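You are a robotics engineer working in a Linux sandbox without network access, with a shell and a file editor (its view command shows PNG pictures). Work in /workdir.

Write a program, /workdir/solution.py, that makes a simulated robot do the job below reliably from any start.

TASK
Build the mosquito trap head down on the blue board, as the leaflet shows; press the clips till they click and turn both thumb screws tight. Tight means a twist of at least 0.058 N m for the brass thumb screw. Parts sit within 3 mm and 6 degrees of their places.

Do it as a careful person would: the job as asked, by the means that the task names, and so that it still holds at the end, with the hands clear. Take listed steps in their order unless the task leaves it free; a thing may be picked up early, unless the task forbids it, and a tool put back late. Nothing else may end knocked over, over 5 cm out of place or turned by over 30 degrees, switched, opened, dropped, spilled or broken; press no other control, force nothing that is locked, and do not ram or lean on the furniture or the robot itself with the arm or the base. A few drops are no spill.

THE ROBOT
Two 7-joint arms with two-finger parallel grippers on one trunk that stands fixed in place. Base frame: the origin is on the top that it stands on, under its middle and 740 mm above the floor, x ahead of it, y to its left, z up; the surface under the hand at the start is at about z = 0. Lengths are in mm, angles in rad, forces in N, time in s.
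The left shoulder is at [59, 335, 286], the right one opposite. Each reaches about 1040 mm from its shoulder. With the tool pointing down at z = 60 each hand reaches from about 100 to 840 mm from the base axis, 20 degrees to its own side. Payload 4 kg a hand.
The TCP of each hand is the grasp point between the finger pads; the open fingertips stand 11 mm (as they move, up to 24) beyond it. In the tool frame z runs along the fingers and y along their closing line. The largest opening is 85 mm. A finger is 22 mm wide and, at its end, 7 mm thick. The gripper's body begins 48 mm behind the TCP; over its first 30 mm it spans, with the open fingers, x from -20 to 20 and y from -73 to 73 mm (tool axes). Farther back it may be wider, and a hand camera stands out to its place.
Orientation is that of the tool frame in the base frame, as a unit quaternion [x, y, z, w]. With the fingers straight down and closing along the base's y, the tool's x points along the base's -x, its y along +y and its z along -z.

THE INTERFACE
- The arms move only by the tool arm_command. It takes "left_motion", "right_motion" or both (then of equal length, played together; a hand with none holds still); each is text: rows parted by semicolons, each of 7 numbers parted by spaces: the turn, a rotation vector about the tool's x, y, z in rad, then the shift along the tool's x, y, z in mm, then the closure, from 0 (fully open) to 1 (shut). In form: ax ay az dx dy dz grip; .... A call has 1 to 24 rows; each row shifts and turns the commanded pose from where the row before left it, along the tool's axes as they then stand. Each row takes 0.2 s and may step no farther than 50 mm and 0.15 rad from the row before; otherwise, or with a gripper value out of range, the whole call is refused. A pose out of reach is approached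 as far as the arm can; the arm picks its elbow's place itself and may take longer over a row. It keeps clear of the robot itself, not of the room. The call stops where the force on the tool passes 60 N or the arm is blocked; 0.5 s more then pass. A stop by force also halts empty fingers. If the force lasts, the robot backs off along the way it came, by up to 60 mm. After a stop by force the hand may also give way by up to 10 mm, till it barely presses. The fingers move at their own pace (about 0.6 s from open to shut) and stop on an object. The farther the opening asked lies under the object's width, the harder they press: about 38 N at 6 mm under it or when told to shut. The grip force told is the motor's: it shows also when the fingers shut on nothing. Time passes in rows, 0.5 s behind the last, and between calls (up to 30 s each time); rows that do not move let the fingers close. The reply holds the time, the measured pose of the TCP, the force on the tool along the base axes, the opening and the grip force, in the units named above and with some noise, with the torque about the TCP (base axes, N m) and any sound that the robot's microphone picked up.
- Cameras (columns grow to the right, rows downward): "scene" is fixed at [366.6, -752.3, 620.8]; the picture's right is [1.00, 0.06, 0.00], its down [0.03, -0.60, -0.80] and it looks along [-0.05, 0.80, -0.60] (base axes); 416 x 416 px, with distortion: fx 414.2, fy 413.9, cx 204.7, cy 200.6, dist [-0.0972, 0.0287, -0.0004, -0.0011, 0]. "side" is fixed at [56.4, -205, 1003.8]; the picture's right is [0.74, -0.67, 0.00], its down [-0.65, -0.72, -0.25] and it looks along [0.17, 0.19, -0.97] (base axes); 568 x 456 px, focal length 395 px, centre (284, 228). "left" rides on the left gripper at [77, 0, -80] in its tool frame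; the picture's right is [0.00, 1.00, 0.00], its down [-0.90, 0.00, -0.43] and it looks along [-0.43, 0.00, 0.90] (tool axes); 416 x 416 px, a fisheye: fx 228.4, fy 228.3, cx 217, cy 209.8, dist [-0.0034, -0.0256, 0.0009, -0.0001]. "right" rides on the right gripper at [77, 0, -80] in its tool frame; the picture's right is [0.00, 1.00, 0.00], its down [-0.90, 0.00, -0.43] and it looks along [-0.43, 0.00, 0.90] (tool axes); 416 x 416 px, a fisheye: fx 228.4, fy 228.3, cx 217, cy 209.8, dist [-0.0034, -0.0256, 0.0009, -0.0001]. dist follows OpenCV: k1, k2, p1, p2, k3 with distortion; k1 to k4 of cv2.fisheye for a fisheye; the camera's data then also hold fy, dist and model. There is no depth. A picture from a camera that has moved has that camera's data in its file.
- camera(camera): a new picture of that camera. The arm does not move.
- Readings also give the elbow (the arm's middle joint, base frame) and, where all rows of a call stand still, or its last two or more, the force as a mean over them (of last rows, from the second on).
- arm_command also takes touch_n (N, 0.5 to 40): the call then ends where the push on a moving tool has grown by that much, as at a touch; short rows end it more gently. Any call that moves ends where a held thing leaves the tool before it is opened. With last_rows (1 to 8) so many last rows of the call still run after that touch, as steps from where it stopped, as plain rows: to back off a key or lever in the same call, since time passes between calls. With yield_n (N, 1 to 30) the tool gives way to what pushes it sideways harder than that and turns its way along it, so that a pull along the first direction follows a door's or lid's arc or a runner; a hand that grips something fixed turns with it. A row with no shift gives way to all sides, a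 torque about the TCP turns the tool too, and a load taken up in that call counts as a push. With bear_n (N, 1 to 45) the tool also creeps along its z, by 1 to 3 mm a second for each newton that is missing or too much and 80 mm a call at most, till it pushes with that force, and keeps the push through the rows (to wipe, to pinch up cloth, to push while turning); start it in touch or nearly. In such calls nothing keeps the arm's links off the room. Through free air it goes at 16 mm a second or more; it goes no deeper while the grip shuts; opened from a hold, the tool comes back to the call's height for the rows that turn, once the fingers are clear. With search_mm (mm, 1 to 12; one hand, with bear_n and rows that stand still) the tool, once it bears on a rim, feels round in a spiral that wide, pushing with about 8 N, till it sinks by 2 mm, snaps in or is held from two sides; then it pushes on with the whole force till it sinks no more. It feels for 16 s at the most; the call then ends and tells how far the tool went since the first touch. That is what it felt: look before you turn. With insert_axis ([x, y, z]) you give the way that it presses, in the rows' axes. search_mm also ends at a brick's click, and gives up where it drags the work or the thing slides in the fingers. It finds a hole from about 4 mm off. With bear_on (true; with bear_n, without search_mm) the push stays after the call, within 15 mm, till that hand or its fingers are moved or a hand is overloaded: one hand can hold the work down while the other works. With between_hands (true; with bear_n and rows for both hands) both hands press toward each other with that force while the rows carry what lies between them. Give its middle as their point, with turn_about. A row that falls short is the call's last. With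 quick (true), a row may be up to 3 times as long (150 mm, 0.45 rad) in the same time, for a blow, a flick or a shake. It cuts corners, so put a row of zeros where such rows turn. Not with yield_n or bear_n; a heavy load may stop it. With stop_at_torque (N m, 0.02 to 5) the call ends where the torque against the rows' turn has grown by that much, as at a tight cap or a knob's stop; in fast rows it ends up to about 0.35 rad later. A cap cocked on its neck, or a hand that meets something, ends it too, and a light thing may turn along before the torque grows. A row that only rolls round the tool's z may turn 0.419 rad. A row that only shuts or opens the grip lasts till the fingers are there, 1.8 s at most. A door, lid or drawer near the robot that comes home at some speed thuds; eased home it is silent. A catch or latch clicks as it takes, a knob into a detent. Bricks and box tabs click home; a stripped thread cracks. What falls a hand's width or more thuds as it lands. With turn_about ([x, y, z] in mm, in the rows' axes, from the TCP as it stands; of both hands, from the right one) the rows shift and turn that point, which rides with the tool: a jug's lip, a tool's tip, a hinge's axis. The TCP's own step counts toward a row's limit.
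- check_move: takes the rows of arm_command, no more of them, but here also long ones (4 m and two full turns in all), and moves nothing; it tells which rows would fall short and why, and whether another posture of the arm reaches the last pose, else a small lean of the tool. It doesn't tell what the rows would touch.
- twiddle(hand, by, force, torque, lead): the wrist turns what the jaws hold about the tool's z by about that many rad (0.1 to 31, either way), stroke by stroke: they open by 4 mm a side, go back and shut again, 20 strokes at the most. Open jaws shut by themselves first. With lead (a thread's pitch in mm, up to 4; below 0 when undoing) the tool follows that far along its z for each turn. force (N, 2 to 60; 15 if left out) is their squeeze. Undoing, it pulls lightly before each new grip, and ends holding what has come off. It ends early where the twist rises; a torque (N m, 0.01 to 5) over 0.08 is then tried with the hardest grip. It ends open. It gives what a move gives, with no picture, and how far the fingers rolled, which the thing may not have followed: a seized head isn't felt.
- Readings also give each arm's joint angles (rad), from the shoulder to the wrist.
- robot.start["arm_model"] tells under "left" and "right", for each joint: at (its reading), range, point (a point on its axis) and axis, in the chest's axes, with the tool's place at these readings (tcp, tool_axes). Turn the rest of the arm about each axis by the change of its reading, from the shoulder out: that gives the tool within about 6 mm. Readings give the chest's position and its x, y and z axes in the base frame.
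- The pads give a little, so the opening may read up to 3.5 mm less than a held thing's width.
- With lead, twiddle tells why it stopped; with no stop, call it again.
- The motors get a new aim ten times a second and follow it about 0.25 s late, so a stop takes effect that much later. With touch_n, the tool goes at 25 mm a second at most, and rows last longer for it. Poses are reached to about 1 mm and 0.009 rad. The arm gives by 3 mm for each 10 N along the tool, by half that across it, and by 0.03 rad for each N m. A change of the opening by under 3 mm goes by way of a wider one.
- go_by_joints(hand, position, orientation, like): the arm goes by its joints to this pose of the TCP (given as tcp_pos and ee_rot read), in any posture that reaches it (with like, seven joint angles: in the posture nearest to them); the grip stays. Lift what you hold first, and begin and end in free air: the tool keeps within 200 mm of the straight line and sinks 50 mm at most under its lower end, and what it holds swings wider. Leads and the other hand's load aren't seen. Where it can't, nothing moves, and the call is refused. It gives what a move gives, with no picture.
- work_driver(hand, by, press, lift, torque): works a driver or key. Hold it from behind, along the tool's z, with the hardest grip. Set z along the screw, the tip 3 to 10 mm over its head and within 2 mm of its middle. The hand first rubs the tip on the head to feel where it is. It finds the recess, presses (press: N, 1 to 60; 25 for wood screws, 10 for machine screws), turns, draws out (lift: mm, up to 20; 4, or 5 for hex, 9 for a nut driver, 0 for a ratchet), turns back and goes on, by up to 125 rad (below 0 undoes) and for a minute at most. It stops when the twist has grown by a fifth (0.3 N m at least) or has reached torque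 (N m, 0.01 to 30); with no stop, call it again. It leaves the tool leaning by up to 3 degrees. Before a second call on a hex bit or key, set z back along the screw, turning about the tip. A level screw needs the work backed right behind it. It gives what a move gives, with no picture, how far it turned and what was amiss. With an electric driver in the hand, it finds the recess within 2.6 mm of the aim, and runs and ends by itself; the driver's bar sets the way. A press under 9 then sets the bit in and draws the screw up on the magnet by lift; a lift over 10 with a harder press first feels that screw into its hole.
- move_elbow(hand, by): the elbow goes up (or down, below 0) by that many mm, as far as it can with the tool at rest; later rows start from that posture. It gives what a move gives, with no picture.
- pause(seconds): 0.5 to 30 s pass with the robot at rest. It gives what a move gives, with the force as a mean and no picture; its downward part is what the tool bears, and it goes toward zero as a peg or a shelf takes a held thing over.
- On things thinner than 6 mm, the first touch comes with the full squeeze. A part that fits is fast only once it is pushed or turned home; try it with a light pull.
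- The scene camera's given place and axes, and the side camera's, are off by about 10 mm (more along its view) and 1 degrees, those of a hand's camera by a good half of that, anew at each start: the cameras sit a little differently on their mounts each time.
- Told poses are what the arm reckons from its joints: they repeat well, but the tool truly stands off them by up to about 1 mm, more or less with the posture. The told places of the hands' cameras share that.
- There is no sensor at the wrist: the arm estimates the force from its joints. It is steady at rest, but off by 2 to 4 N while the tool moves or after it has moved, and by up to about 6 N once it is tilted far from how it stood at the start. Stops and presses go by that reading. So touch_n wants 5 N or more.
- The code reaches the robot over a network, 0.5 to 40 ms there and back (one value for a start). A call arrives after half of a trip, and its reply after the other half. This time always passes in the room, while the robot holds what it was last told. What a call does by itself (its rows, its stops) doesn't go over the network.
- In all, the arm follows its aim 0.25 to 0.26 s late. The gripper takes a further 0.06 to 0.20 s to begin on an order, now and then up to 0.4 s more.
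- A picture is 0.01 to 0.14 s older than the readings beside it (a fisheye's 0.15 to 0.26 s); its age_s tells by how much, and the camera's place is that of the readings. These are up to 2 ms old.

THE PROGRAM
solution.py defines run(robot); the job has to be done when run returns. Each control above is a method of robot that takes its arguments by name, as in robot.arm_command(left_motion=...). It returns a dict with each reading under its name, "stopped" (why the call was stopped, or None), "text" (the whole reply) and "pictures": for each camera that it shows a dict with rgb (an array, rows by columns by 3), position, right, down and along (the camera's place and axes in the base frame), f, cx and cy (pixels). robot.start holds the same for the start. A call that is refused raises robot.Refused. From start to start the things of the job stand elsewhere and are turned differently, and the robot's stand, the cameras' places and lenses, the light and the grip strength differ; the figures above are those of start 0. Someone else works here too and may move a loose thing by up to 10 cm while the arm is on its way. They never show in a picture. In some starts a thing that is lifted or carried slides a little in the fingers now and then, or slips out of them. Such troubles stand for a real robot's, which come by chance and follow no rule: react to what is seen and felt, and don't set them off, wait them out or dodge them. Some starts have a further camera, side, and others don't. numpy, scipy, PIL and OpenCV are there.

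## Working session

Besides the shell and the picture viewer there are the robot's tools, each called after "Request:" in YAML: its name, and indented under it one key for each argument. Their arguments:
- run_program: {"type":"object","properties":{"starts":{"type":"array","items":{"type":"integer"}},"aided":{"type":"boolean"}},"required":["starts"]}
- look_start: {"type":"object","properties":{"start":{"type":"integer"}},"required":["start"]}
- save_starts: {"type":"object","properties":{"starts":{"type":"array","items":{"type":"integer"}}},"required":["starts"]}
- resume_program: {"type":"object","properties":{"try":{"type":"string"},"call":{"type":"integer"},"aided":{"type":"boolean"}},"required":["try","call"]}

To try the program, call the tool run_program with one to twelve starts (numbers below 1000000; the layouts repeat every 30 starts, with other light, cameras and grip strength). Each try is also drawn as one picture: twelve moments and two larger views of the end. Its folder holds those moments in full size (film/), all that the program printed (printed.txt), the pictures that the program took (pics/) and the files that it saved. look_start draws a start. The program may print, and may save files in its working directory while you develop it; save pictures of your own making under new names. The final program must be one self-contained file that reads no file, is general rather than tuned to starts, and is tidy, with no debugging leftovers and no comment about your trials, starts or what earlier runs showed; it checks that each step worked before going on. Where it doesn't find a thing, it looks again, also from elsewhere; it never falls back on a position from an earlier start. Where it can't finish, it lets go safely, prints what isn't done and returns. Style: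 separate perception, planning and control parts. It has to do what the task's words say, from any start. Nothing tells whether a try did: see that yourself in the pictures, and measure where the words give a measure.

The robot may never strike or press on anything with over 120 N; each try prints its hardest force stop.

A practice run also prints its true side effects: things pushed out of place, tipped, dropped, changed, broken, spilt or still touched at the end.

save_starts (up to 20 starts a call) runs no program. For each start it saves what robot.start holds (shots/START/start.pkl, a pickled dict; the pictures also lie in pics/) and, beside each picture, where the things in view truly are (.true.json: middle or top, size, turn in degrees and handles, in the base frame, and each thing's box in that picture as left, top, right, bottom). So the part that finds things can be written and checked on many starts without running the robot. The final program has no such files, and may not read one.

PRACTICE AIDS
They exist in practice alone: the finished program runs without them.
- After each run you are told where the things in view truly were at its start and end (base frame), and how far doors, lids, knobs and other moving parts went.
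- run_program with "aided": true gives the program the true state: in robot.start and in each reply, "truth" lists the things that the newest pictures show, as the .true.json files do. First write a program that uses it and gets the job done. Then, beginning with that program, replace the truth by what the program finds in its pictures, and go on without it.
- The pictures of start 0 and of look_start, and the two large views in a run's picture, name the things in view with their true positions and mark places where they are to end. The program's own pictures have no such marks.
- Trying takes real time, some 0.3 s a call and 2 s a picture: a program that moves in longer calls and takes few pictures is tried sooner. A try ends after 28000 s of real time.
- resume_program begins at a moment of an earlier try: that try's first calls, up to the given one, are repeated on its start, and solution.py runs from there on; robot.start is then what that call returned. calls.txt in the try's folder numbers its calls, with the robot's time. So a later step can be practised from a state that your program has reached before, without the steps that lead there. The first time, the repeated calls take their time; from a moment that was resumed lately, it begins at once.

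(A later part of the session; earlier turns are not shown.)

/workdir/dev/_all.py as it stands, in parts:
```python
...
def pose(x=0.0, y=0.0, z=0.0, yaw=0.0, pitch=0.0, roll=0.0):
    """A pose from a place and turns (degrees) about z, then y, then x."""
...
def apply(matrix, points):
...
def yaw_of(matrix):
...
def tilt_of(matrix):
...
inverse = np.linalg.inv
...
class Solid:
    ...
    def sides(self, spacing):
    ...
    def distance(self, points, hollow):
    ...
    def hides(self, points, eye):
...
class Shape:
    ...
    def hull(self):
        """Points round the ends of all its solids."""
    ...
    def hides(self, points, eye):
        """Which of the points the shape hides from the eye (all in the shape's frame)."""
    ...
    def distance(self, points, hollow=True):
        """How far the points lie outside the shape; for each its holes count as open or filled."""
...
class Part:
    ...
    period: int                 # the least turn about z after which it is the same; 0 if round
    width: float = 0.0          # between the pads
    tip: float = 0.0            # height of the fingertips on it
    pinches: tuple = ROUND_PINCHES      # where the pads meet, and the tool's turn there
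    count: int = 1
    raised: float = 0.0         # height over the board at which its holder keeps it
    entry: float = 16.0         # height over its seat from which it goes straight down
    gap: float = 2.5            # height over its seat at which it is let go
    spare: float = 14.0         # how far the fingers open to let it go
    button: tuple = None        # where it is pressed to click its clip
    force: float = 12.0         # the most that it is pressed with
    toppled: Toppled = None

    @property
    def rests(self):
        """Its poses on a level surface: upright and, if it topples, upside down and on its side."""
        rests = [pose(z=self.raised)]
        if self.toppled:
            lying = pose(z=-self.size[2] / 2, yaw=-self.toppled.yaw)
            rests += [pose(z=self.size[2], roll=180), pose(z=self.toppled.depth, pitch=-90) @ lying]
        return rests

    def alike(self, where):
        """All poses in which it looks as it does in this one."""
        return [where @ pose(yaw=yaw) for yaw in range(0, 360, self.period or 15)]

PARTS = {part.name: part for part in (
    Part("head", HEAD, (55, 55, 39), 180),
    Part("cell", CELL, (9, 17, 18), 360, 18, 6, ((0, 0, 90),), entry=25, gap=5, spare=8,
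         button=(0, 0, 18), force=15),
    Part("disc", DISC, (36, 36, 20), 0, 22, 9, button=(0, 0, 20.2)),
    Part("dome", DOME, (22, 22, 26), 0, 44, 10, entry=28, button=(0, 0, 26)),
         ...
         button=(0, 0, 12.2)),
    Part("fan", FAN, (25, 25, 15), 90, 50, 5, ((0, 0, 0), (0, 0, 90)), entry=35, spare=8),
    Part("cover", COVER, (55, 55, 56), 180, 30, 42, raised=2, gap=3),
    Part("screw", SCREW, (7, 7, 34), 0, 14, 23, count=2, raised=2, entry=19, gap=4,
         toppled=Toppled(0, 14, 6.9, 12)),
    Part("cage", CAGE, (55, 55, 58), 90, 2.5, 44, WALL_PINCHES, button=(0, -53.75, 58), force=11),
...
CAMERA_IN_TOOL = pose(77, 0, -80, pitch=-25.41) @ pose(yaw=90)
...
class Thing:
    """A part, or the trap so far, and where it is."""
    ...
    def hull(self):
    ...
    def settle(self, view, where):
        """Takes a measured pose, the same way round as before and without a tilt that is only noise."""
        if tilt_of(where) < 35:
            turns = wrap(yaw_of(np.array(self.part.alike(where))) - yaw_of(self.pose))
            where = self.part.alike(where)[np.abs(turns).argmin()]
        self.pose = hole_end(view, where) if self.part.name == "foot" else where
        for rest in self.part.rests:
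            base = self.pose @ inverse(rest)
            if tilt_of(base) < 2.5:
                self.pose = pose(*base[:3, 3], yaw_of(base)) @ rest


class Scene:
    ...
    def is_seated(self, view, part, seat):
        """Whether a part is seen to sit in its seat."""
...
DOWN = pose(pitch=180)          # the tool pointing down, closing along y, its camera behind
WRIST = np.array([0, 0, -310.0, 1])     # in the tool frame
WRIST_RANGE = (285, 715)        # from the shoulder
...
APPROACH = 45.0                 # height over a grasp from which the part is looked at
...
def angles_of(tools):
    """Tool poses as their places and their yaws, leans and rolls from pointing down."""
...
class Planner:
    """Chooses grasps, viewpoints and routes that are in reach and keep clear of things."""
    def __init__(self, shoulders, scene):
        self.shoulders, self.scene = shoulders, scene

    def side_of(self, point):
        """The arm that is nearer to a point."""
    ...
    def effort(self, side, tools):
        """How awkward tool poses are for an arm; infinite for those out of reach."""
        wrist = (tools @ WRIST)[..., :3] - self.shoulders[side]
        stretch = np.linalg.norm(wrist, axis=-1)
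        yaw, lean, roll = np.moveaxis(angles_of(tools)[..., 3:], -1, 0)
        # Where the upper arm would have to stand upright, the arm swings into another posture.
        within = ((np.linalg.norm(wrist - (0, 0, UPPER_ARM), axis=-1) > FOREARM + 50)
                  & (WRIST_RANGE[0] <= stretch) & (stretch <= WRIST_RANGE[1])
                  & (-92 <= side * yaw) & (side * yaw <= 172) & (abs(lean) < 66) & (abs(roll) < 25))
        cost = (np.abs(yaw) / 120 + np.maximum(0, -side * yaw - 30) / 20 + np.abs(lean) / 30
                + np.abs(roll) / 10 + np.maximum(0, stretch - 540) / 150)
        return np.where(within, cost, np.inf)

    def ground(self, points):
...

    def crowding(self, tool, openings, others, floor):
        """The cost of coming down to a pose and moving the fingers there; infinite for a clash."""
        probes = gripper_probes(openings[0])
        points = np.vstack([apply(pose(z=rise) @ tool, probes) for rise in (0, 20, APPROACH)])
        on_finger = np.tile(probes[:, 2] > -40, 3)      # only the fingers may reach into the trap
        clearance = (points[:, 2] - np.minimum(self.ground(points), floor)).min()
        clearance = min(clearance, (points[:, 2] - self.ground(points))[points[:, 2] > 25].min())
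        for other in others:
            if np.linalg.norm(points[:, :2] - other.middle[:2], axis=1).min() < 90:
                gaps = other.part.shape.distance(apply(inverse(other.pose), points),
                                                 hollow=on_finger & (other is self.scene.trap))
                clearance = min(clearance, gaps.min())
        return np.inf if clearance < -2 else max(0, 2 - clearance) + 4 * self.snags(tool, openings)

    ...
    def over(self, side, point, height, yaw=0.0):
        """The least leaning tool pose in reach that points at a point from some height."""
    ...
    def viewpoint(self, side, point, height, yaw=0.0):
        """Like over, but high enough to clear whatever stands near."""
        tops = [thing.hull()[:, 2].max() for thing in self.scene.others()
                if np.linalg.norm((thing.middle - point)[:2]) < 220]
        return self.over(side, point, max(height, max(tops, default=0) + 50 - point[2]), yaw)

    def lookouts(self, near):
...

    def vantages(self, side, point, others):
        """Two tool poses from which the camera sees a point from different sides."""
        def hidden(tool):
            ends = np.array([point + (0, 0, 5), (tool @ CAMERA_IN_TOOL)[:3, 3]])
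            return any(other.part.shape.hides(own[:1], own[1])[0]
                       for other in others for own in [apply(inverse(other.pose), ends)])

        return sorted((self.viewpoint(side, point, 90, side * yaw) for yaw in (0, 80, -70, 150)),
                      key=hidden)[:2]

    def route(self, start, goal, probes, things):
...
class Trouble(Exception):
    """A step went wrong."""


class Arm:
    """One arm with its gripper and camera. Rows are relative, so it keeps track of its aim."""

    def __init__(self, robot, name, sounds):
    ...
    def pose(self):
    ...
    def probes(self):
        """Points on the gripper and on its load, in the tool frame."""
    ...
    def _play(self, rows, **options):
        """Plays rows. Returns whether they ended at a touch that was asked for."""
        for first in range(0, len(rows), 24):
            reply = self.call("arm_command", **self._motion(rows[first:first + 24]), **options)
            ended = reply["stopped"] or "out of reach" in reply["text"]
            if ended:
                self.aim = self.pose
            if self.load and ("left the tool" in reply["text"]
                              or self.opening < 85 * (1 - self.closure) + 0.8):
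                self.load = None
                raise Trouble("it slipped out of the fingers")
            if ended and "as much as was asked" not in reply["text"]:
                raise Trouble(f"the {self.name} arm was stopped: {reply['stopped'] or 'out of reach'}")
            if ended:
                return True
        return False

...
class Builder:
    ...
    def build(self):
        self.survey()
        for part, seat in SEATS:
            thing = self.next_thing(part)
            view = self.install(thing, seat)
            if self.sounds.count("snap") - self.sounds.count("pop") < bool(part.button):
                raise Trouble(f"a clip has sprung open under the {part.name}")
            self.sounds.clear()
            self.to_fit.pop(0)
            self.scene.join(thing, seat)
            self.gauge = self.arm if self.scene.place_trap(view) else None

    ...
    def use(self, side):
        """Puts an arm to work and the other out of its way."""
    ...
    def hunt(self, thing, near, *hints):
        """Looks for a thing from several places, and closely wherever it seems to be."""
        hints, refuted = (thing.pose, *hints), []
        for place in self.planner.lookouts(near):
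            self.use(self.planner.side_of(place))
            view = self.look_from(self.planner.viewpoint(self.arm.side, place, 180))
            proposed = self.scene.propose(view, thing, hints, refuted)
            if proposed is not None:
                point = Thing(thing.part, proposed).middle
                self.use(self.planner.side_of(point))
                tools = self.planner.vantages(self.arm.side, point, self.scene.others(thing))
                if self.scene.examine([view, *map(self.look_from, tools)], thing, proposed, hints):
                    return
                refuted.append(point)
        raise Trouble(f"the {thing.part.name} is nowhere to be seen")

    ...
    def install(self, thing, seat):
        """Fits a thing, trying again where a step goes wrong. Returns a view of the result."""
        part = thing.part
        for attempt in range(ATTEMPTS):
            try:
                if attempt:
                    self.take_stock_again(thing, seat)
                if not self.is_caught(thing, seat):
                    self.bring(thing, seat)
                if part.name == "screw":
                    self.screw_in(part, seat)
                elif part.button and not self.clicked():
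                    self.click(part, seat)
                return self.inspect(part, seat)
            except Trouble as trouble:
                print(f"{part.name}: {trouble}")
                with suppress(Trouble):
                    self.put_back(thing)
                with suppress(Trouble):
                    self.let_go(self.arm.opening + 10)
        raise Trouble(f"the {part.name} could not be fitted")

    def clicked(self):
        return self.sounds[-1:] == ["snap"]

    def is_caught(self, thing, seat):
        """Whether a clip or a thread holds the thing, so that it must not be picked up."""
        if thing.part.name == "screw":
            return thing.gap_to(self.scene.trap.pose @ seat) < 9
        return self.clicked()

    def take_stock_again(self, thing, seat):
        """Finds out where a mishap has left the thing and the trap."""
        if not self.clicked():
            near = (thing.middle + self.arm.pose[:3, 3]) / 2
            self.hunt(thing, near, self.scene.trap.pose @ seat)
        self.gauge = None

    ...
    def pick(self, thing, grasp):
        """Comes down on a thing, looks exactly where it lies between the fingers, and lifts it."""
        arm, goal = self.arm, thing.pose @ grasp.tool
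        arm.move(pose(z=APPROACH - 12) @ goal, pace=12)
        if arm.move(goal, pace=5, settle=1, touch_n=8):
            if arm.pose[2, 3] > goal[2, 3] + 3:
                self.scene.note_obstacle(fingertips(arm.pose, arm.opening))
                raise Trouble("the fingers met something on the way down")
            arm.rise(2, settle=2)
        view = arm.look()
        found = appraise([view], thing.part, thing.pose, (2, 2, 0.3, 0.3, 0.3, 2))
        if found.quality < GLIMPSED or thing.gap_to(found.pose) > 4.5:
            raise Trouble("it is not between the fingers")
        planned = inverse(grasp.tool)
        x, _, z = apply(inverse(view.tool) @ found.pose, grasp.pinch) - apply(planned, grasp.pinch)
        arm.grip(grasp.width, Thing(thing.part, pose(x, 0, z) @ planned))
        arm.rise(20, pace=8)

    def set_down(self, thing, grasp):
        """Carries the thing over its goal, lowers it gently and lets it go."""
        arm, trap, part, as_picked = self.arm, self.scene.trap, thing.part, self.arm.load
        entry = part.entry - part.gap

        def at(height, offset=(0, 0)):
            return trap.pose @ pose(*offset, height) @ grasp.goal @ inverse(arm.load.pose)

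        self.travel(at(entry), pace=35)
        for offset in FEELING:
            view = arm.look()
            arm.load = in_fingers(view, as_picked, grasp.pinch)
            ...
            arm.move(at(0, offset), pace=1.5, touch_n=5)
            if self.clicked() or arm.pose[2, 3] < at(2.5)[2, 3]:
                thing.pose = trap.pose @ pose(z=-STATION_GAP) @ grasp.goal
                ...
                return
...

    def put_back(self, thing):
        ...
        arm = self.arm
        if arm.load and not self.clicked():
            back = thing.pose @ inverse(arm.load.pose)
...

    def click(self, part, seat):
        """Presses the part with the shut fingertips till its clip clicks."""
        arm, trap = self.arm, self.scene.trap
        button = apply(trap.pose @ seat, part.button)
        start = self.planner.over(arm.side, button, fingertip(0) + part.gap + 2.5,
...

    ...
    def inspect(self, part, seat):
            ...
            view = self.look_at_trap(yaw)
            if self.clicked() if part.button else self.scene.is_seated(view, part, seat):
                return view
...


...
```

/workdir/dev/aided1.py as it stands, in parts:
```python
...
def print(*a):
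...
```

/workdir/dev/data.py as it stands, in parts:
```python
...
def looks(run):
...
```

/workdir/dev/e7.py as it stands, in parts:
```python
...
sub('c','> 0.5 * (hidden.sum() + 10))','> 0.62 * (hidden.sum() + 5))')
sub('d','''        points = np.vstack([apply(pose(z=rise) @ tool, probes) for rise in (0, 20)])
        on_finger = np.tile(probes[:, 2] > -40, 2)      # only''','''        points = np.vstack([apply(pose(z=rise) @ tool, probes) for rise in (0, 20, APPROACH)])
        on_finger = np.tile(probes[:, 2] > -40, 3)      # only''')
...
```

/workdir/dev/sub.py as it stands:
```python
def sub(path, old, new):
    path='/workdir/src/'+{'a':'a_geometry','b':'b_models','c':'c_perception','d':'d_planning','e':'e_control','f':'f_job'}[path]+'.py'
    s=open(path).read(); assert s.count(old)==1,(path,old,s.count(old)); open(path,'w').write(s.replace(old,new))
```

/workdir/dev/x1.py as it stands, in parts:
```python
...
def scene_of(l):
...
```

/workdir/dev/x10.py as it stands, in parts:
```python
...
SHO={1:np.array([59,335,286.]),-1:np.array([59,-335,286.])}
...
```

View /workdir/v.png

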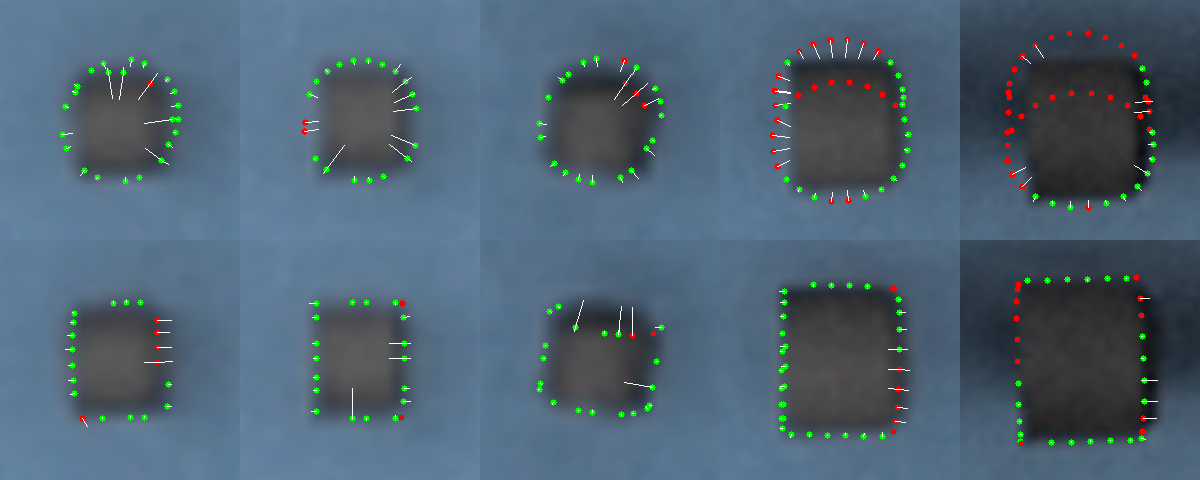

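```bash
cd /workdir/dev; cat > e8.py <<'EOF'
from sub import sub
# --- lower vantages
sub('d','''        tops = [thing.hull()[:, 2].max() for thing in self.scene.others()
                if np.linalg.norm((thing.middle - point)[:2]) < 220]
        return self.over(side, point, max(height, max(tops, default=0) + 50 - point[2]), yaw)
''','''        for rise in range(0, 240, 30):
            tool = self.over(side, point, height + rise, yaw)
            if self.crowding(pose(z=-25) @ tool, (85,), self.scene.others(), 0, margin=12) == 0:
                break
        return tool
''')
sub('d','def crowding(self, tool, openings, others, floor):','def crowding(self, tool, openings, others, floor, margin=2):')
sub('d','''        return np.inf if clearance < -2 else max(0, 2 - clearance) + 4''','''        return np.inf if clearance < -2 else max(0, margin - clearance) + 4''')
sub('d','''    def vantages(self, side, point, others):
        """Two tool poses from which the camera sees a point from different sides."""
        def hidden(tool):
            ends = np.array([point + (0, 0, 5), (tool @ CAMERA_IN_TOOL)[:3, 3]])
            return any(other.part.shape.hides(own[:1], own[1])[0]
                       for other in others for own in [apply(inverse(other.pose), ends)])

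        return sorted((self.viewpoint(side, point, 90, side * yaw) for yaw in (0, 80, -70, 150)),
                      key=hidden)[:2]
''','''    def vantages(self, side, thing, others):
        """Two tool poses from which the camera sees a thing closely, from different sides."""
        def drawback(tool):
            ends = np.array([thing.middle + (0, 0, 5), (tool @ CAMERA_IN_TOOL)[:3, 3]])
            return any(other.part.shape.hides(own[:1], own[1])[0]
                       for other in others for own in [apply(inverse(other.pose), ends)]), tool[2, 3] // 30

        return sorted((self.viewpoint(side, thing.middle, 45 + max(thing.part.size), side * yaw)
                       for yaw in (0, 80, -70, 150)), key=drawback)[:2]
''')
sub('f','''                point = Thing(thing.part, proposed).middle
                self.use(self.planner.side_of(point))
                tools = self.planner.vantages(self.arm.side, point, self.scene.others(thing))
''','''                seeming = Thing(thing.part, proposed)
                self.use(self.planner.side_of(seeming.middle))
                tools = self.planner.vantages(self.arm.side, seeming, self.scene.others(thing))
''')
sub('f','refuted.append(point)','refuted.append(seeming.middle)')
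# --- overhangs
sub('d','''        points = np.vstack([apply(pose(z=rise) @ tool, probes) for rise in (0, 20, APPROACH)])
        on_finger = np.tile(probes[:, 2] > -40, 3)      # only''','''        points = np.vstack([apply(pose(z=rise) @ tool, probes) for rise in (0, 20)])
        on_finger = np.tile(probes[:, 2] > -40, 2)      # only''')
sub('d','''                gaps = other.part.shape.distance(apply(inverse(other.pose), points),
                                                 hollow=on_finger & (other is self.scene.trap))
                clearance = min(clearance, gaps.min())
''','''                shape, back = other.part.shape, inverse(other.pose)
                gaps = shape.distance(apply(back, points), on_finger & (other is self.scene.trap))
                beneath = shape.hides(apply(back, points[gaps > -2] + (0, 0, 3)), apply(back, ZENITH))
                clearance = -np.inf if beneath.sum() > 2 else min(clearance, gaps.min())
''')
sub('d','''WRIST = np''','''ZENITH = np.array([0, 0, 1e6])
WRIST = np''')
# --- levelling
sub('c','''        for rest in self.part.rests:
            base = self.pose @ inverse(rest)
            if tilt_of(base) < 2.5:
                self.pose = pose(*base[:3, 3], yaw_of(base)) @ rest
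''','''        middle, extent = self.middle, max(*self.part.size[:2], self.part.size[2] / 2)
        for rest in self.part.rests:
            base = self.pose @ inverse(rest)
            if np.radians(tilt_of(base)) * extent < 2.5:
                self.pose = pose(yaw=yaw_of(base)) @ rest
                self.pose = pose(*middle - self.middle) @ self.pose
''')
# --- blocked poses
sub('e','''    """A step went wrong."""
''','''    """A step went wrong."""


class Blocked(Trouble):
    """The hand could not get to where it was sent."""
''')
sub('e','raise Trouble(f"the {self.name} arm was stopped','raise Blocked(f"the {self.name} arm was stopped')
sub('f','raise Trouble("the fingers met something on the way down")','raise Blocked("the fingers met something on the way down")')
sub('f','''                print(f"{part.name}: {trouble}")
''','''                print(f"{part.name}: {trouble}")
                if isinstance(trouble, Blocked):
                    self.planner.shunned.append(self.arm.pose)
''')
sub('d','''        self.shoulders, self.scene = shoulders, scene
''','''        self.shoulders, self.scene = shoulders, scene
        self.shunned = []       # tool poses at which a hand was blocked with the present part
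''')
sub('d','''        return np.where(within, cost, np.inf)
''','''        for blocked in self.shunned:
            near = np.linalg.norm(tools[..., :3, 3] - blocked[:3, 3], axis=-1) < 100
            cost += 4 * (near & (np.linalg.norm(tools[..., :3, :3] - blocked[:3, :3], axis=(-2, -1)) < 0.5))
        return np.where(within, cost, np.inf)
''')
# --- clicks
sub('f','''            if self.sounds.count("snap") - self.sounds.count("pop") < bool(part.button):
                raise Trouble(f"a clip has sprung open under the {part.name}")
            self.sounds.clear()
''','''            self.sounds.clear()
            self.planner.shunned.clear()
''')
sub('f','''                elif part.button and not self.clicked():
                    self.click(part, seat)
''','''                while self.clicks < part.clips:
                    self.click(part, seat)
''')
sub('f','''    def clicked(self):
        return self.sounds[-1:] == ["snap"]
''','''    @property
    def clicks(self):
        """How many more clips have snapped shut than sprung open since the last part was fitted."""
        return self.sounds.count("snap") - self.sounds.count("pop")
''')
sub('f','''        return self.clicked()

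''','''        return self.clicks > 0

''')
sub('f','''        if not self.clicked():
            near =''','''        if self.clicks <= 0:
            near =''')
sub('f','if self.clicked() or arm.pose[2, 3] < at(2.5)[2, 3]:','if self.clicks or arm.pose[2, 3] < at(part.slack)[2, 3]:')
sub('f','if arm.load and not self.clicked():','if arm.load and not self.clicks:')
sub('f','''        """Presses the part with the shut fingertips till its clip clicks."""
        arm, trap = self.arm, self.scene.trap
''','''        """Presses the part with the shut fingertips till its clip, or one under it, clicks."""
        arm, trap, before = self.arm, self.scene.trap, self.clicks
''')
sub('f','''        if not self.clicked():
            raise Trouble("it does not click")''','''        if self.clicks <= before:
            raise Trouble("it does not click")''')
sub('f','if self.clicked() if part.button else self.scene.is_seated(view, part, seat):','if part.clips or self.scene.is_seated(view, part, seat):')
sub('b','''    button: tuple = None        # where it is pressed to click its clip
''','''    slack: float = 2.5          # how far short of that it may stop and yet be in its seat
    clips: int = 1              # how many clicks it takes to fit it
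    button: tuple = None        # where it is pressed
''')
sub('b','''    spare: float = 14.0         # how far the fingers open to let it go
    slack: float = 2.5          # how far short of that it may stop and yet be in its seat
''','''    slack: float = 2.5          # how far short of that it may stop and yet have gone in
    spare: float = 14.0         # how far the fingers open to let it go
''')
sub('b','''entry=35, spare=8),''','''entry=35, spare=8,
         clips=0, button=(0, 0, 15)),''')
sub('b','raised=2, gap=3),','raised=2, gap=3, clips=0, button=(0, 0, 56)),')
sub('b','''entry=19, gap=4,
         toppled''','''entry=19, gap=4, slack=4.5,
         clips=0, button=(0, 0, 34), toppled''')
EOF
python e8.py; python x10.py | cut -c1-110; cat > x12.py <<'EOF'
from x10 import *
l=[l for l in looks('031_start4') if l['call']>480 and l['tag']=='hunt'][1]; sc=scene_of(l); pl=Planner(SHO,sc)
for p in ((354,-276),(300,-170),(380,-80),(230,-100),(300,0),(300,100),(450,200)):
    t=Thing(PARTS['foot'],pose(*p,12)); t0=time.time(); s=pl.side_of(t.middle); print(p,[angles_of(x).round().tolist() for x in pl.vantages(s,t,sc.others())],angles_of(pl.viewpoint(s,t.middle,180)).round(),'%.1f'%(time.time()-t0))
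EOF
python x12.py
```

```text
([], '7.7s')
(['side -1 open 30 STAGED pick [379. -31.  39.  15.  45.  -0.] place [278.  78.  38.  -0. -45.   0.]'], '8.7s'
(223 -142 12 y-0 t0) (['side 1 open 32  pick [ 221. -142.   41.   15.  -10.    0.] place [ 260. -117.  204.   
cell ['side 1 open 34  pick [251. 151.  44.  90. -10.   0.] place [302. -81.  52.  90. -10.   0.]'] 0.1s
disc ['side 1 open 38  pick [332. 169.  44.   0.  -0.   0.] place [301. -79.  72.  -0.  -0.   0.]'] 0.1s
dome ['side 1 open 60  pick [473.  40.  43.   0.  -0.   0.] place [301. -79.  73.  -0.  -0.   0.]'] 0.1s
post ['side 1 open 30  pick [270. 232.  61.  -0.  10.   0.] place [ 304. -125.   92.   -0.   10.    0.]'] 0.1s
post ['side 1 open 30  pick [271. 277.  61.   0.  15.   0.] place [305. -33.  92.   0.  15.   0.]'] 0.1s
housing ['side 1 open 18  pick [447. 266.  61.  -0.  -0.   0.] place [302. -25. 120.  -0.  -0.   0.]'] 0.1s
fan ['side 1 open 66  pick [362. 312.  37.  -0.  -0.   0.] place [302. -79. 109.   0.  -0.   0.]'] 0.1s
cover ['side -1 open 46  pick [ 280. -238.   81.    0.   10.    0.] place [301. -79. 167.   0.  10.   0.]'] 0.
screw ['side -1 open 30  pick [472. -69.  62.   0.  -0.   0.] place [ 258. -120.  151.    0.   -0.    0.]'] 0.
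screw ['side -1 open 30  pick [472. -20.  62.  -0.  -0.   0.] place [339. -38. 151.  -0.  -0.   0.]'] 0.1s
cage ['side -1 open 18  pick [ 432. -124.   80.    0.   -0.    0.] place [300. -26. 181.  -0.  -0.   0.]'] 0.2
plate ['side -1 open 52  pick [ 433. -321.   45.    0.   -0.    0.] place [298. -79. 200.  -1.  -0.   0.]'] 0.
foot ['side -1 open 32  pick [ 241. -333.   42.    0.   20.    0.] place [ 265. -116.  204.   -0.   20.    0.]
foot ['side -1 open 32  pick [ 274. -369.   41.    0.   15.    0.] place [265. -42. 204.  -0.  15.   0.]'] 0.1
foot ['side -1 open 32  pick [ 307. -334.   41.    0.   10.    0.] place [ 337. -116.  204.   -0.   10.    0.]
foot ['side -1 open 32  pick [ 339. -369.   40.    0.   -0.    0.] place [335. -43. 202.  -0.  -0.   0.]'] 0.1
(354, -276) [[354.0, -276.0, 76.0, 0.0, -0.0, 0.0], [354.0, -276.0, 76.0, -80.0, -0.0, 0.0]] [ 385. -276.  196.    0.   10.    0.] 0.0
(300, -170) [[336.0, -170.0, 223.0, 70.0, 3.0, 9.0], [336.0, -170.0, 223.0, -150.0, -9.0, -5.0]] [ 342. -170.  255.    0.   10.    0.] 0.3
(380, -80) [[380.0, -80.0, 226.0, 70.0, -0.0, 0.0], [380.0, -80.0, 226.0, -150.0, -0.0, 0.0]] [380. -80. 198.   0.  -0.   0.] 0.3
(230, -100) [[271.0, -100.0, 253.0, 0.0, 10.0, 0.0], [271.0, -100.0, 253.0, 70.0, 3.0, 9.0]] [ 272. -100.  255.    0.   10.    0.] 0.4
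(300, 0) [[300.0, 0.0, 256.0, 0.0, -0.0, 0.0], [300.0, 0.0, 256.0, -70.0, -0.0, 0.0]] [300.   0. 258.   0.  -0.   0.] 0.4
(300, 100) [[300.0, 100.0, 76.0, 0.0, -0.0, 0.0], [300.0, 100.0, 76.0, 80.0, -0.0, 0.0]] [300. 100. 198.   0.  -0.   0.] 0.0
(450, 200) [[450.0, 200.0, 76.0, 0.0, -0.0, 0.0], [450.0, 200.0, 76.0, 80.0, -0.0, 0.0]] [450. 200. 198.   0.  -0.   0.] 0.0
```

```bash
cd /workdir; ls; wc -l src/*.py; cat dev/build.py; ls runs | tail -20
```

```text
big_left.png
big_right.png
big_scene.png
big_side.png
dev
m_scene.png
p_cage.png
p_cell.png
p_cover.png
p_disc.png
p_dome.png
p_fan.png
p_feet.png
p_head.png
p_housing.png
p_plate.png
p_posts.png
p_screws.png
pics
runs
shots
solution.py
src
src_v1
src_v2
start0
v.png
v0.png
v1.png
v2.png
  248 src/a_geometry.py
  182 src/b_models.py
  572 src/c_perception.py
  252 src/d_planning.py
  189 src/e_control.py
  333 src/f_job.py
 1776 total
import glob,sys
s=''.join(open(f).read() for f in sorted(glob.glob('/workdir/src/[a-z]_*.py')))
if 'final' not in sys.argv: s+=open('/workdir/dev/wrap.py').read()+'INJECT = %s\n'%(sys.argv[1] if len(sys.argv)>1 else '0, [], []')
open('/workdir/solution.py','w').write(s); compile(s,'s','exec'); print(len(s.splitlines()),'lines')
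028_start1
028_start10
028_start4
028_start6
028_start8
029_start0
029_start1
029_start4
030_start10
030_start11
030_start2
030_start4
030_start6
030_start8
031_start12
031_start3
031_start4
031_start5
031_start7
031_start9
```

```bash
cd /workdir; cat src/f_job.py
```

```text
# ======================================================================================
# Control: the job
# ======================================================================================

ATTEMPTS = 6
FEELING = ((0, 0), (0, 1.2), (0, -1.2), (1.2, 0), (-1.2, 0))    # tried in turn where a part catches


class Builder:
    """Finds the parts and fits them one by one, checking each step."""

    def __init__(self, robot):
        self.robot = robot
        self.sounds = []            # what the clips have done since the last part was fitted
        arms = [Arm(robot, name, self.sounds) for name in ("left", "right")]
        self.arms = {arm.side: arm for arm in arms}
        self.scene = self.planner = None
        self.arm = None             # the arm at work; the other is parked
        self.gauge = None           # the arm whose camera last measured the trap
        self.to_fit = [part.name for part, _ in SEATS]

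    def build(self):
        self.survey()
        for part, seat in SEATS:
            thing = self.next_thing(part)
            view = self.install(thing, seat)
            self.sounds.clear()
            self.planner.shunned.clear()
            self.to_fit.pop(0)
            self.scene.join(thing, seat)
            self.gauge = self.arm if self.scene.place_trap(view) else None

    # ---- Getting about

    def travel(self, goal, pace=45.0, arm=None):
        arm = arm or self.arm
        route = self.planner.route(arm.aim, goal, arm.probes(), self.scene.others())
        arm.move(*route, pace=pace, settle=2)

    def park(self, arm):
        self.travel(self.planner.berth(arm.side), arm=arm)

    def use(self, side):
        """Puts an arm to work and the other out of its way."""
        if self.arm is not self.arms[side]:
            self.park(self.arms[-side])
            self.arm = self.arms[side]
        if self.arm.is_contorted():
            with suppress(Trouble):
                self.travel(self.planner.berth(side))
            self.arm.straighten(self.planner.berth(side))

    def take_turn(self, side):
        """Puts an arm to work on the trap, which it measures with its own camera."""
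        self.use(side)
        if self.gauge is not self.arm and not self.scene.is_covered():
            self.measure_trap()

    def let_go(self, opening):
        """Opens the working hand and lifts it clear."""
        self.arm.open_to(opening)
        self.arm.rise(36, pace=12)

    def withdraw(self):
        if self.planner:
            for arm in self.arms.values():
                with suppress(Trouble):
                    self.park(arm)

    # ---- Finding things

    def survey(self):
        """Finds the board, calibrates both cameras over it and lists what lies on it."""
        self.scene = scene = Scene(self.locate_board())
        self.planner = Planner({side: arm.shoulder for side, arm in self.arms.items()}, scene)
        (x, y), length = scene.board.mean(0), np.ptp(scene.board[:, 1])
        views = []
        for arm in self.arms.values():
            arm.move(tool_of([x + 55, y + 0.3 * length * arm.side, 220, 0, 0, 0]), settle=2)
            arm.raise_elbow()
            arm.calibrate_camera()
            views.append(arm.look())
        scene.take_stock(views)
        for part in PARTS.values():
            with suppress(Trouble):     # it is looked for again when its turn comes
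                while len(scene.of_kind(part)) < part.count:
                    self.discover(part)
        scene.trap = self.next_thing(PARTS["head"])
        scene.loose.remove(scene.trap)
        self.use(self.planner.side_of(self.next_thing(SEATS[0][0]).middle))
        view = self.measure_trap()
        scene.trap.pose = plus_end(view, scene.trap.pose)

    def locate_board(self):
        arms = self.arms.values()
        board = find_board([arm.view_of(self.robot.start["pictures"][arm.name]) for arm in arms])
        if board is None:
            for arm in arms:
                arm.move(tool_of([400, 200 * arm.side, 350, 0, 0, 0]), settle=2)
            board = find_board([arm.look() for arm in arms])
        if board is None:
            raise Trouble("the blue board is not in sight")
        return board

    def look_from(self, tool, opening=85):
        self.travel(tool)
        self.arm.open_to(opening)
        view = self.arm.look()
        self.scene.note_holders(view)
        return view

    def hunt(self, thing, near, *hints):
        """Looks for a thing from several places, and closely wherever it seems to be."""
        hints, refuted = (thing.pose, *hints), []
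        for place in self.planner.lookouts(near):
            self.use(self.planner.side_of(place))
            view = self.look_from(self.planner.viewpoint(self.arm.side, place, 180))
            proposed = self.scene.propose(view, thing, hints, refuted)
            if proposed is not None:
                seeming = Thing(thing.part, proposed)
                self.use(self.planner.side_of(seeming.middle))
                tools = self.planner.vantages(self.arm.side, seeming, self.scene.others(thing))
                if self.scene.examine([view, *map(self.look_from, tools)], thing, proposed, hints):
                    return
                refuted.append(seeming.middle)
        raise Trouble(f"the {thing.part.name} is nowhere to be seen")

    def discover(self, part):
        thing = Thing(part, pose(*self.scene.board.mean(0), BOARD_TOP))
        self.hunt(thing, thing.middle)
        self.scene.loose.append(thing)

    def next_thing(self, part):
        """A loose thing of a kind; it is looked for if none is known."""
        if not self.scene.of_kind(part):
            self.discover(part)
        return min(self.scene.of_kind(part), key=lambda thing: thing.middle[0] + thing.middle[1] / 10)

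    def look_at_trap(self, yaw=0):
        point = *self.scene.trap.pose[:2, 3], self.scene.top()
        return self.look_from(self.planner.over(self.arm.side, point, 69, yaw * self.arm.side), 70)

    def measure_trap(self):
        """Measures the trap from close by, if need be after a search. Returns the view used."""
        trap, side, view = self.scene.trap, self.arm.side, self.look_at_trap()
        if not self.scene.place_trap(view):
            yaw = yaw_of(trap.pose)
            self.hunt(trap, trap.middle)
            trap.pose = pose(*trap.pose[:3, 3], yaw + wrap(yaw_of(trap.pose) - yaw, 90))
            self.use(side)
            view = self.look_at_trap(30)
            if not self.scene.place_trap(view):
                raise Trouble("the trap cannot be measured")
        self.gauge = self.arm
        return view

    # ---- Fitting one part

    def install(self, thing, seat):
        """Fits a thing, trying again where a step goes wrong. Returns a view of the result."""
        part = thing.part
        for attempt in range(ATTEMPTS):
            try:
                if attempt:
                    self.take_stock_again(thing, seat)
                if not self.is_caught(thing, seat):
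                    self.bring(thing, seat)
                if part.name == "screw":
                    self.screw_in(part, seat)
                while self.clicks < part.clips:
                    self.click(part, seat)
                return self.inspect(part, seat)
            except Trouble as trouble:
                print(f"{part.name}: {trouble}")
                if isinstance(trouble, Blocked):
                    self.planner.shunned.append(self.arm.pose)
                with suppress(Trouble):
                    self.put_back(thing)
                with suppress(Trouble):
                    self.let_go(self.arm.opening + 10)
        raise Trouble(f"the {part.name} could not be fitted")

    @property
    def clicks(self):
        """How many more clips have snapped shut than sprung open since the last part was fitted."""
        return self.sounds.count("snap") - self.sounds.count("pop")

    def is_caught(self, thing, seat):
        """Whether a clip or a thread holds the thing, so that it must not be picked up."""
        if thing.part.name == "screw":
            return thing.gap_to(self.scene.trap.pose @ seat) < 9
        return self.clicks > 0

    def take_stock_again(self, thing, seat):
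        """Finds out where a mishap has left the thing and the trap."""
        if self.clicks <= 0:
            near = (thing.middle + self.arm.pose[:3, 3]) / 2
            self.hunt(thing, near, self.scene.trap.pose @ seat)
        self.gauge = None

    def bring(self, thing, seat):
        """Moves a thing into its seat, by way of a station if no grasp serves both places."""
        for _ in range(3):
            grasp = self.approach(thing, seat)
            self.pick(thing, grasp)
            self.set_down(thing, grasp)
            if not grasp.staged:
                return
        raise Trouble("it cannot be turned the right way up")

    def choose(self, thing, seat):
        """The best grasp that the arm can follow."""
        for grasp in self.planner.ways(thing, seat):
            self.take_turn(grasp.side)
            pick, place = thing.pose @ grasp.tool, self.scene.trap.pose @ grasp.goal @ grasp.tool
            if self.arm.reaches(pose(z=APPROACH) @ pick, pick, pose(z=60) @ place, place):
                return grasp
        raise Trouble("no grasp of it is in reach")

    def approach(self, thing, seat):
        """Brings the open hand over a thing, till that is seen to lie still and to be free."""
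        for _ in range(8):
            grasp, before = self.choose(thing, seat), thing.pose
            openings = grasp.opening, grasp.width
            tight = self.planner.snags(thing.pose @ grasp.tool, openings)
            self.arm.open_to(grasp.opening)
            view = self.look_from(pose(z=APPROACH) @ thing.pose @ grasp.tool, grasp.opening)
            if self.scene.check(view, thing):
                free = tight or not self.planner.snags(thing.pose @ grasp.tool, openings)
                if free and thing.gap_to(before) < 5:
                    return grasp
            else:
                self.hunt(thing, thing.middle)
        raise Trouble("it does not lie still")

    def pick(self, thing, grasp):
        """Comes down on a thing, looks exactly where it lies between the fingers, and lifts it."""
        arm, goal = self.arm, thing.pose @ grasp.tool
        arm.move(pose(z=APPROACH - 12) @ goal, pace=12)
        if arm.move(goal, pace=5, settle=1, touch_n=8):
            if arm.pose[2, 3] > goal[2, 3] + 3:
                self.scene.note_obstacle(fingertips(arm.pose, arm.opening))
                raise Blocked("the fingers met something on the way down")
            arm.rise(2, settle=2)
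        view = arm.look()
        found = appraise([view], thing.part, thing.pose, (2, 2, 0.3, 0.3, 0.3, 2))
        if found.quality < GLIMPSED or thing.gap_to(found.pose) > 4.5:
            raise Trouble("it is not between the fingers")
        planned = inverse(grasp.tool)
        x, _, z = apply(inverse(view.tool) @ found.pose, grasp.pinch) - apply(planned, grasp.pinch)
        arm.grip(grasp.width, Thing(thing.part, pose(x, 0, z) @ planned))
        arm.rise(20, pace=8)

    def set_down(self, thing, grasp):
        """Carries the thing over its goal, lowers it gently and lets it go."""
        arm, trap, part, as_picked = self.arm, self.scene.trap, thing.part, self.arm.load
        entry = part.entry - part.gap

        def at(height, offset=(0, 0)):
            return trap.pose @ pose(*offset, height) @ grasp.goal @ inverse(arm.load.pose)

        self.travel(at(entry), pace=35)
        for offset in FEELING:
            view = arm.look()
            arm.load = in_fingers(view, as_picked, grasp.pinch)
            beyond = view.among([Thing(part, view.tool @ arm.load.pose)])
            if not grasp.staged:
                self.scene.place_trap(beyond, (1.2, 1.2, 0.3, 0.2, 0.2, 0.7), least=0.5, points=130)
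            arm.move(at(entry - 2, offset), at(10, offset), pace=6)
            arm.move(at(0, offset), pace=1.5, touch_n=5)
            if self.clicks or arm.pose[2, 3] < at(part.slack)[2, 3]:
                thing.pose = trap.pose @ pose(z=-STATION_GAP) @ grasp.goal
                self.let_go(grasp.width + part.spare)
                return
            arm.move(at(entry), pace=6, settle=2)
        raise Trouble("it does not go into its seat")

    def put_back(self, thing):
        """Takes what the hand holds back to where it was picked."""
        arm = self.arm
        if arm.load and not self.clicks:
            back = thing.pose @ inverse(arm.load.pose)
            self.travel(pose(z=20) @ back, pace=35)
            arm.move(pose(z=1) @ back, pace=3, touch_n=5)

    def click(self, part, seat):
        """Presses the part with the shut fingertips till its clip, or one under it, clicks."""
        arm, trap, before = self.arm, self.scene.trap, self.clicks
        button = apply(trap.pose @ seat, part.button)
        start = self.planner.over(arm.side, button, fingertip(0) + part.gap + 2.5,
                                  wrap(yaw_of(trap.pose), 90))
        self.travel(pose(z=self.scene.top() + 10 - button[2]) @ start)
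        arm.open_to(0)
        arm.move(start, pace=10, settle=2)
        arm.press(part.force)
        arm.rise(20, pace=10)
        if self.clicks <= before:
            raise Trouble("it does not click")

    def screw_in(self, part, seat):
        """Runs a screw down by long light strokes of the right wrist and then twists it tight."""
        self.take_turn(-1)
        arm, depth = self.arm, THREAD_PITCH * THREAD_TURNS
        grip = apply(self.scene.trap.pose @ seat, (0, 0, part.tip + depth + fingertip(part.width)))
        tool = tool_of([*grip, 0, 0, 0])
        arm.open_to(part.width + part.spare)
        self.travel(pose(z=20) @ tool)
        arm.move(tool, pace=5, settle=1)
        strokes = int(2 * np.pi * THREAD_TURNS / STROKE)
        for _ in range(strokes):
            arm.stroke(part.width, depth / strokes)
        if not any(arm.twist_tight() for _ in range(8)):
            raise Trouble("it does not come tight")
        arm.rise(25, pace=10)

    def inspect(self, part, seat):
        """A view of the trap with the new part. One that has no clip has to be seen in its seat."""
        for yaw in (0, 30):
            view = self.look_at_trap(yaw)
            if part.clips or self.scene.is_seated(view, part, seat):
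                return view
        raise Trouble("it does not sit in its seat")


def run(robot):
    builder = Builder(robot)
    try:
        builder.build()
    except Trouble as trouble:
        print(f"Not finished: {trouble}. Still to fit: {', '.join(builder.to_fit)}.")
    else:
        print("The trap is built.")
    builder.withdraw()
```

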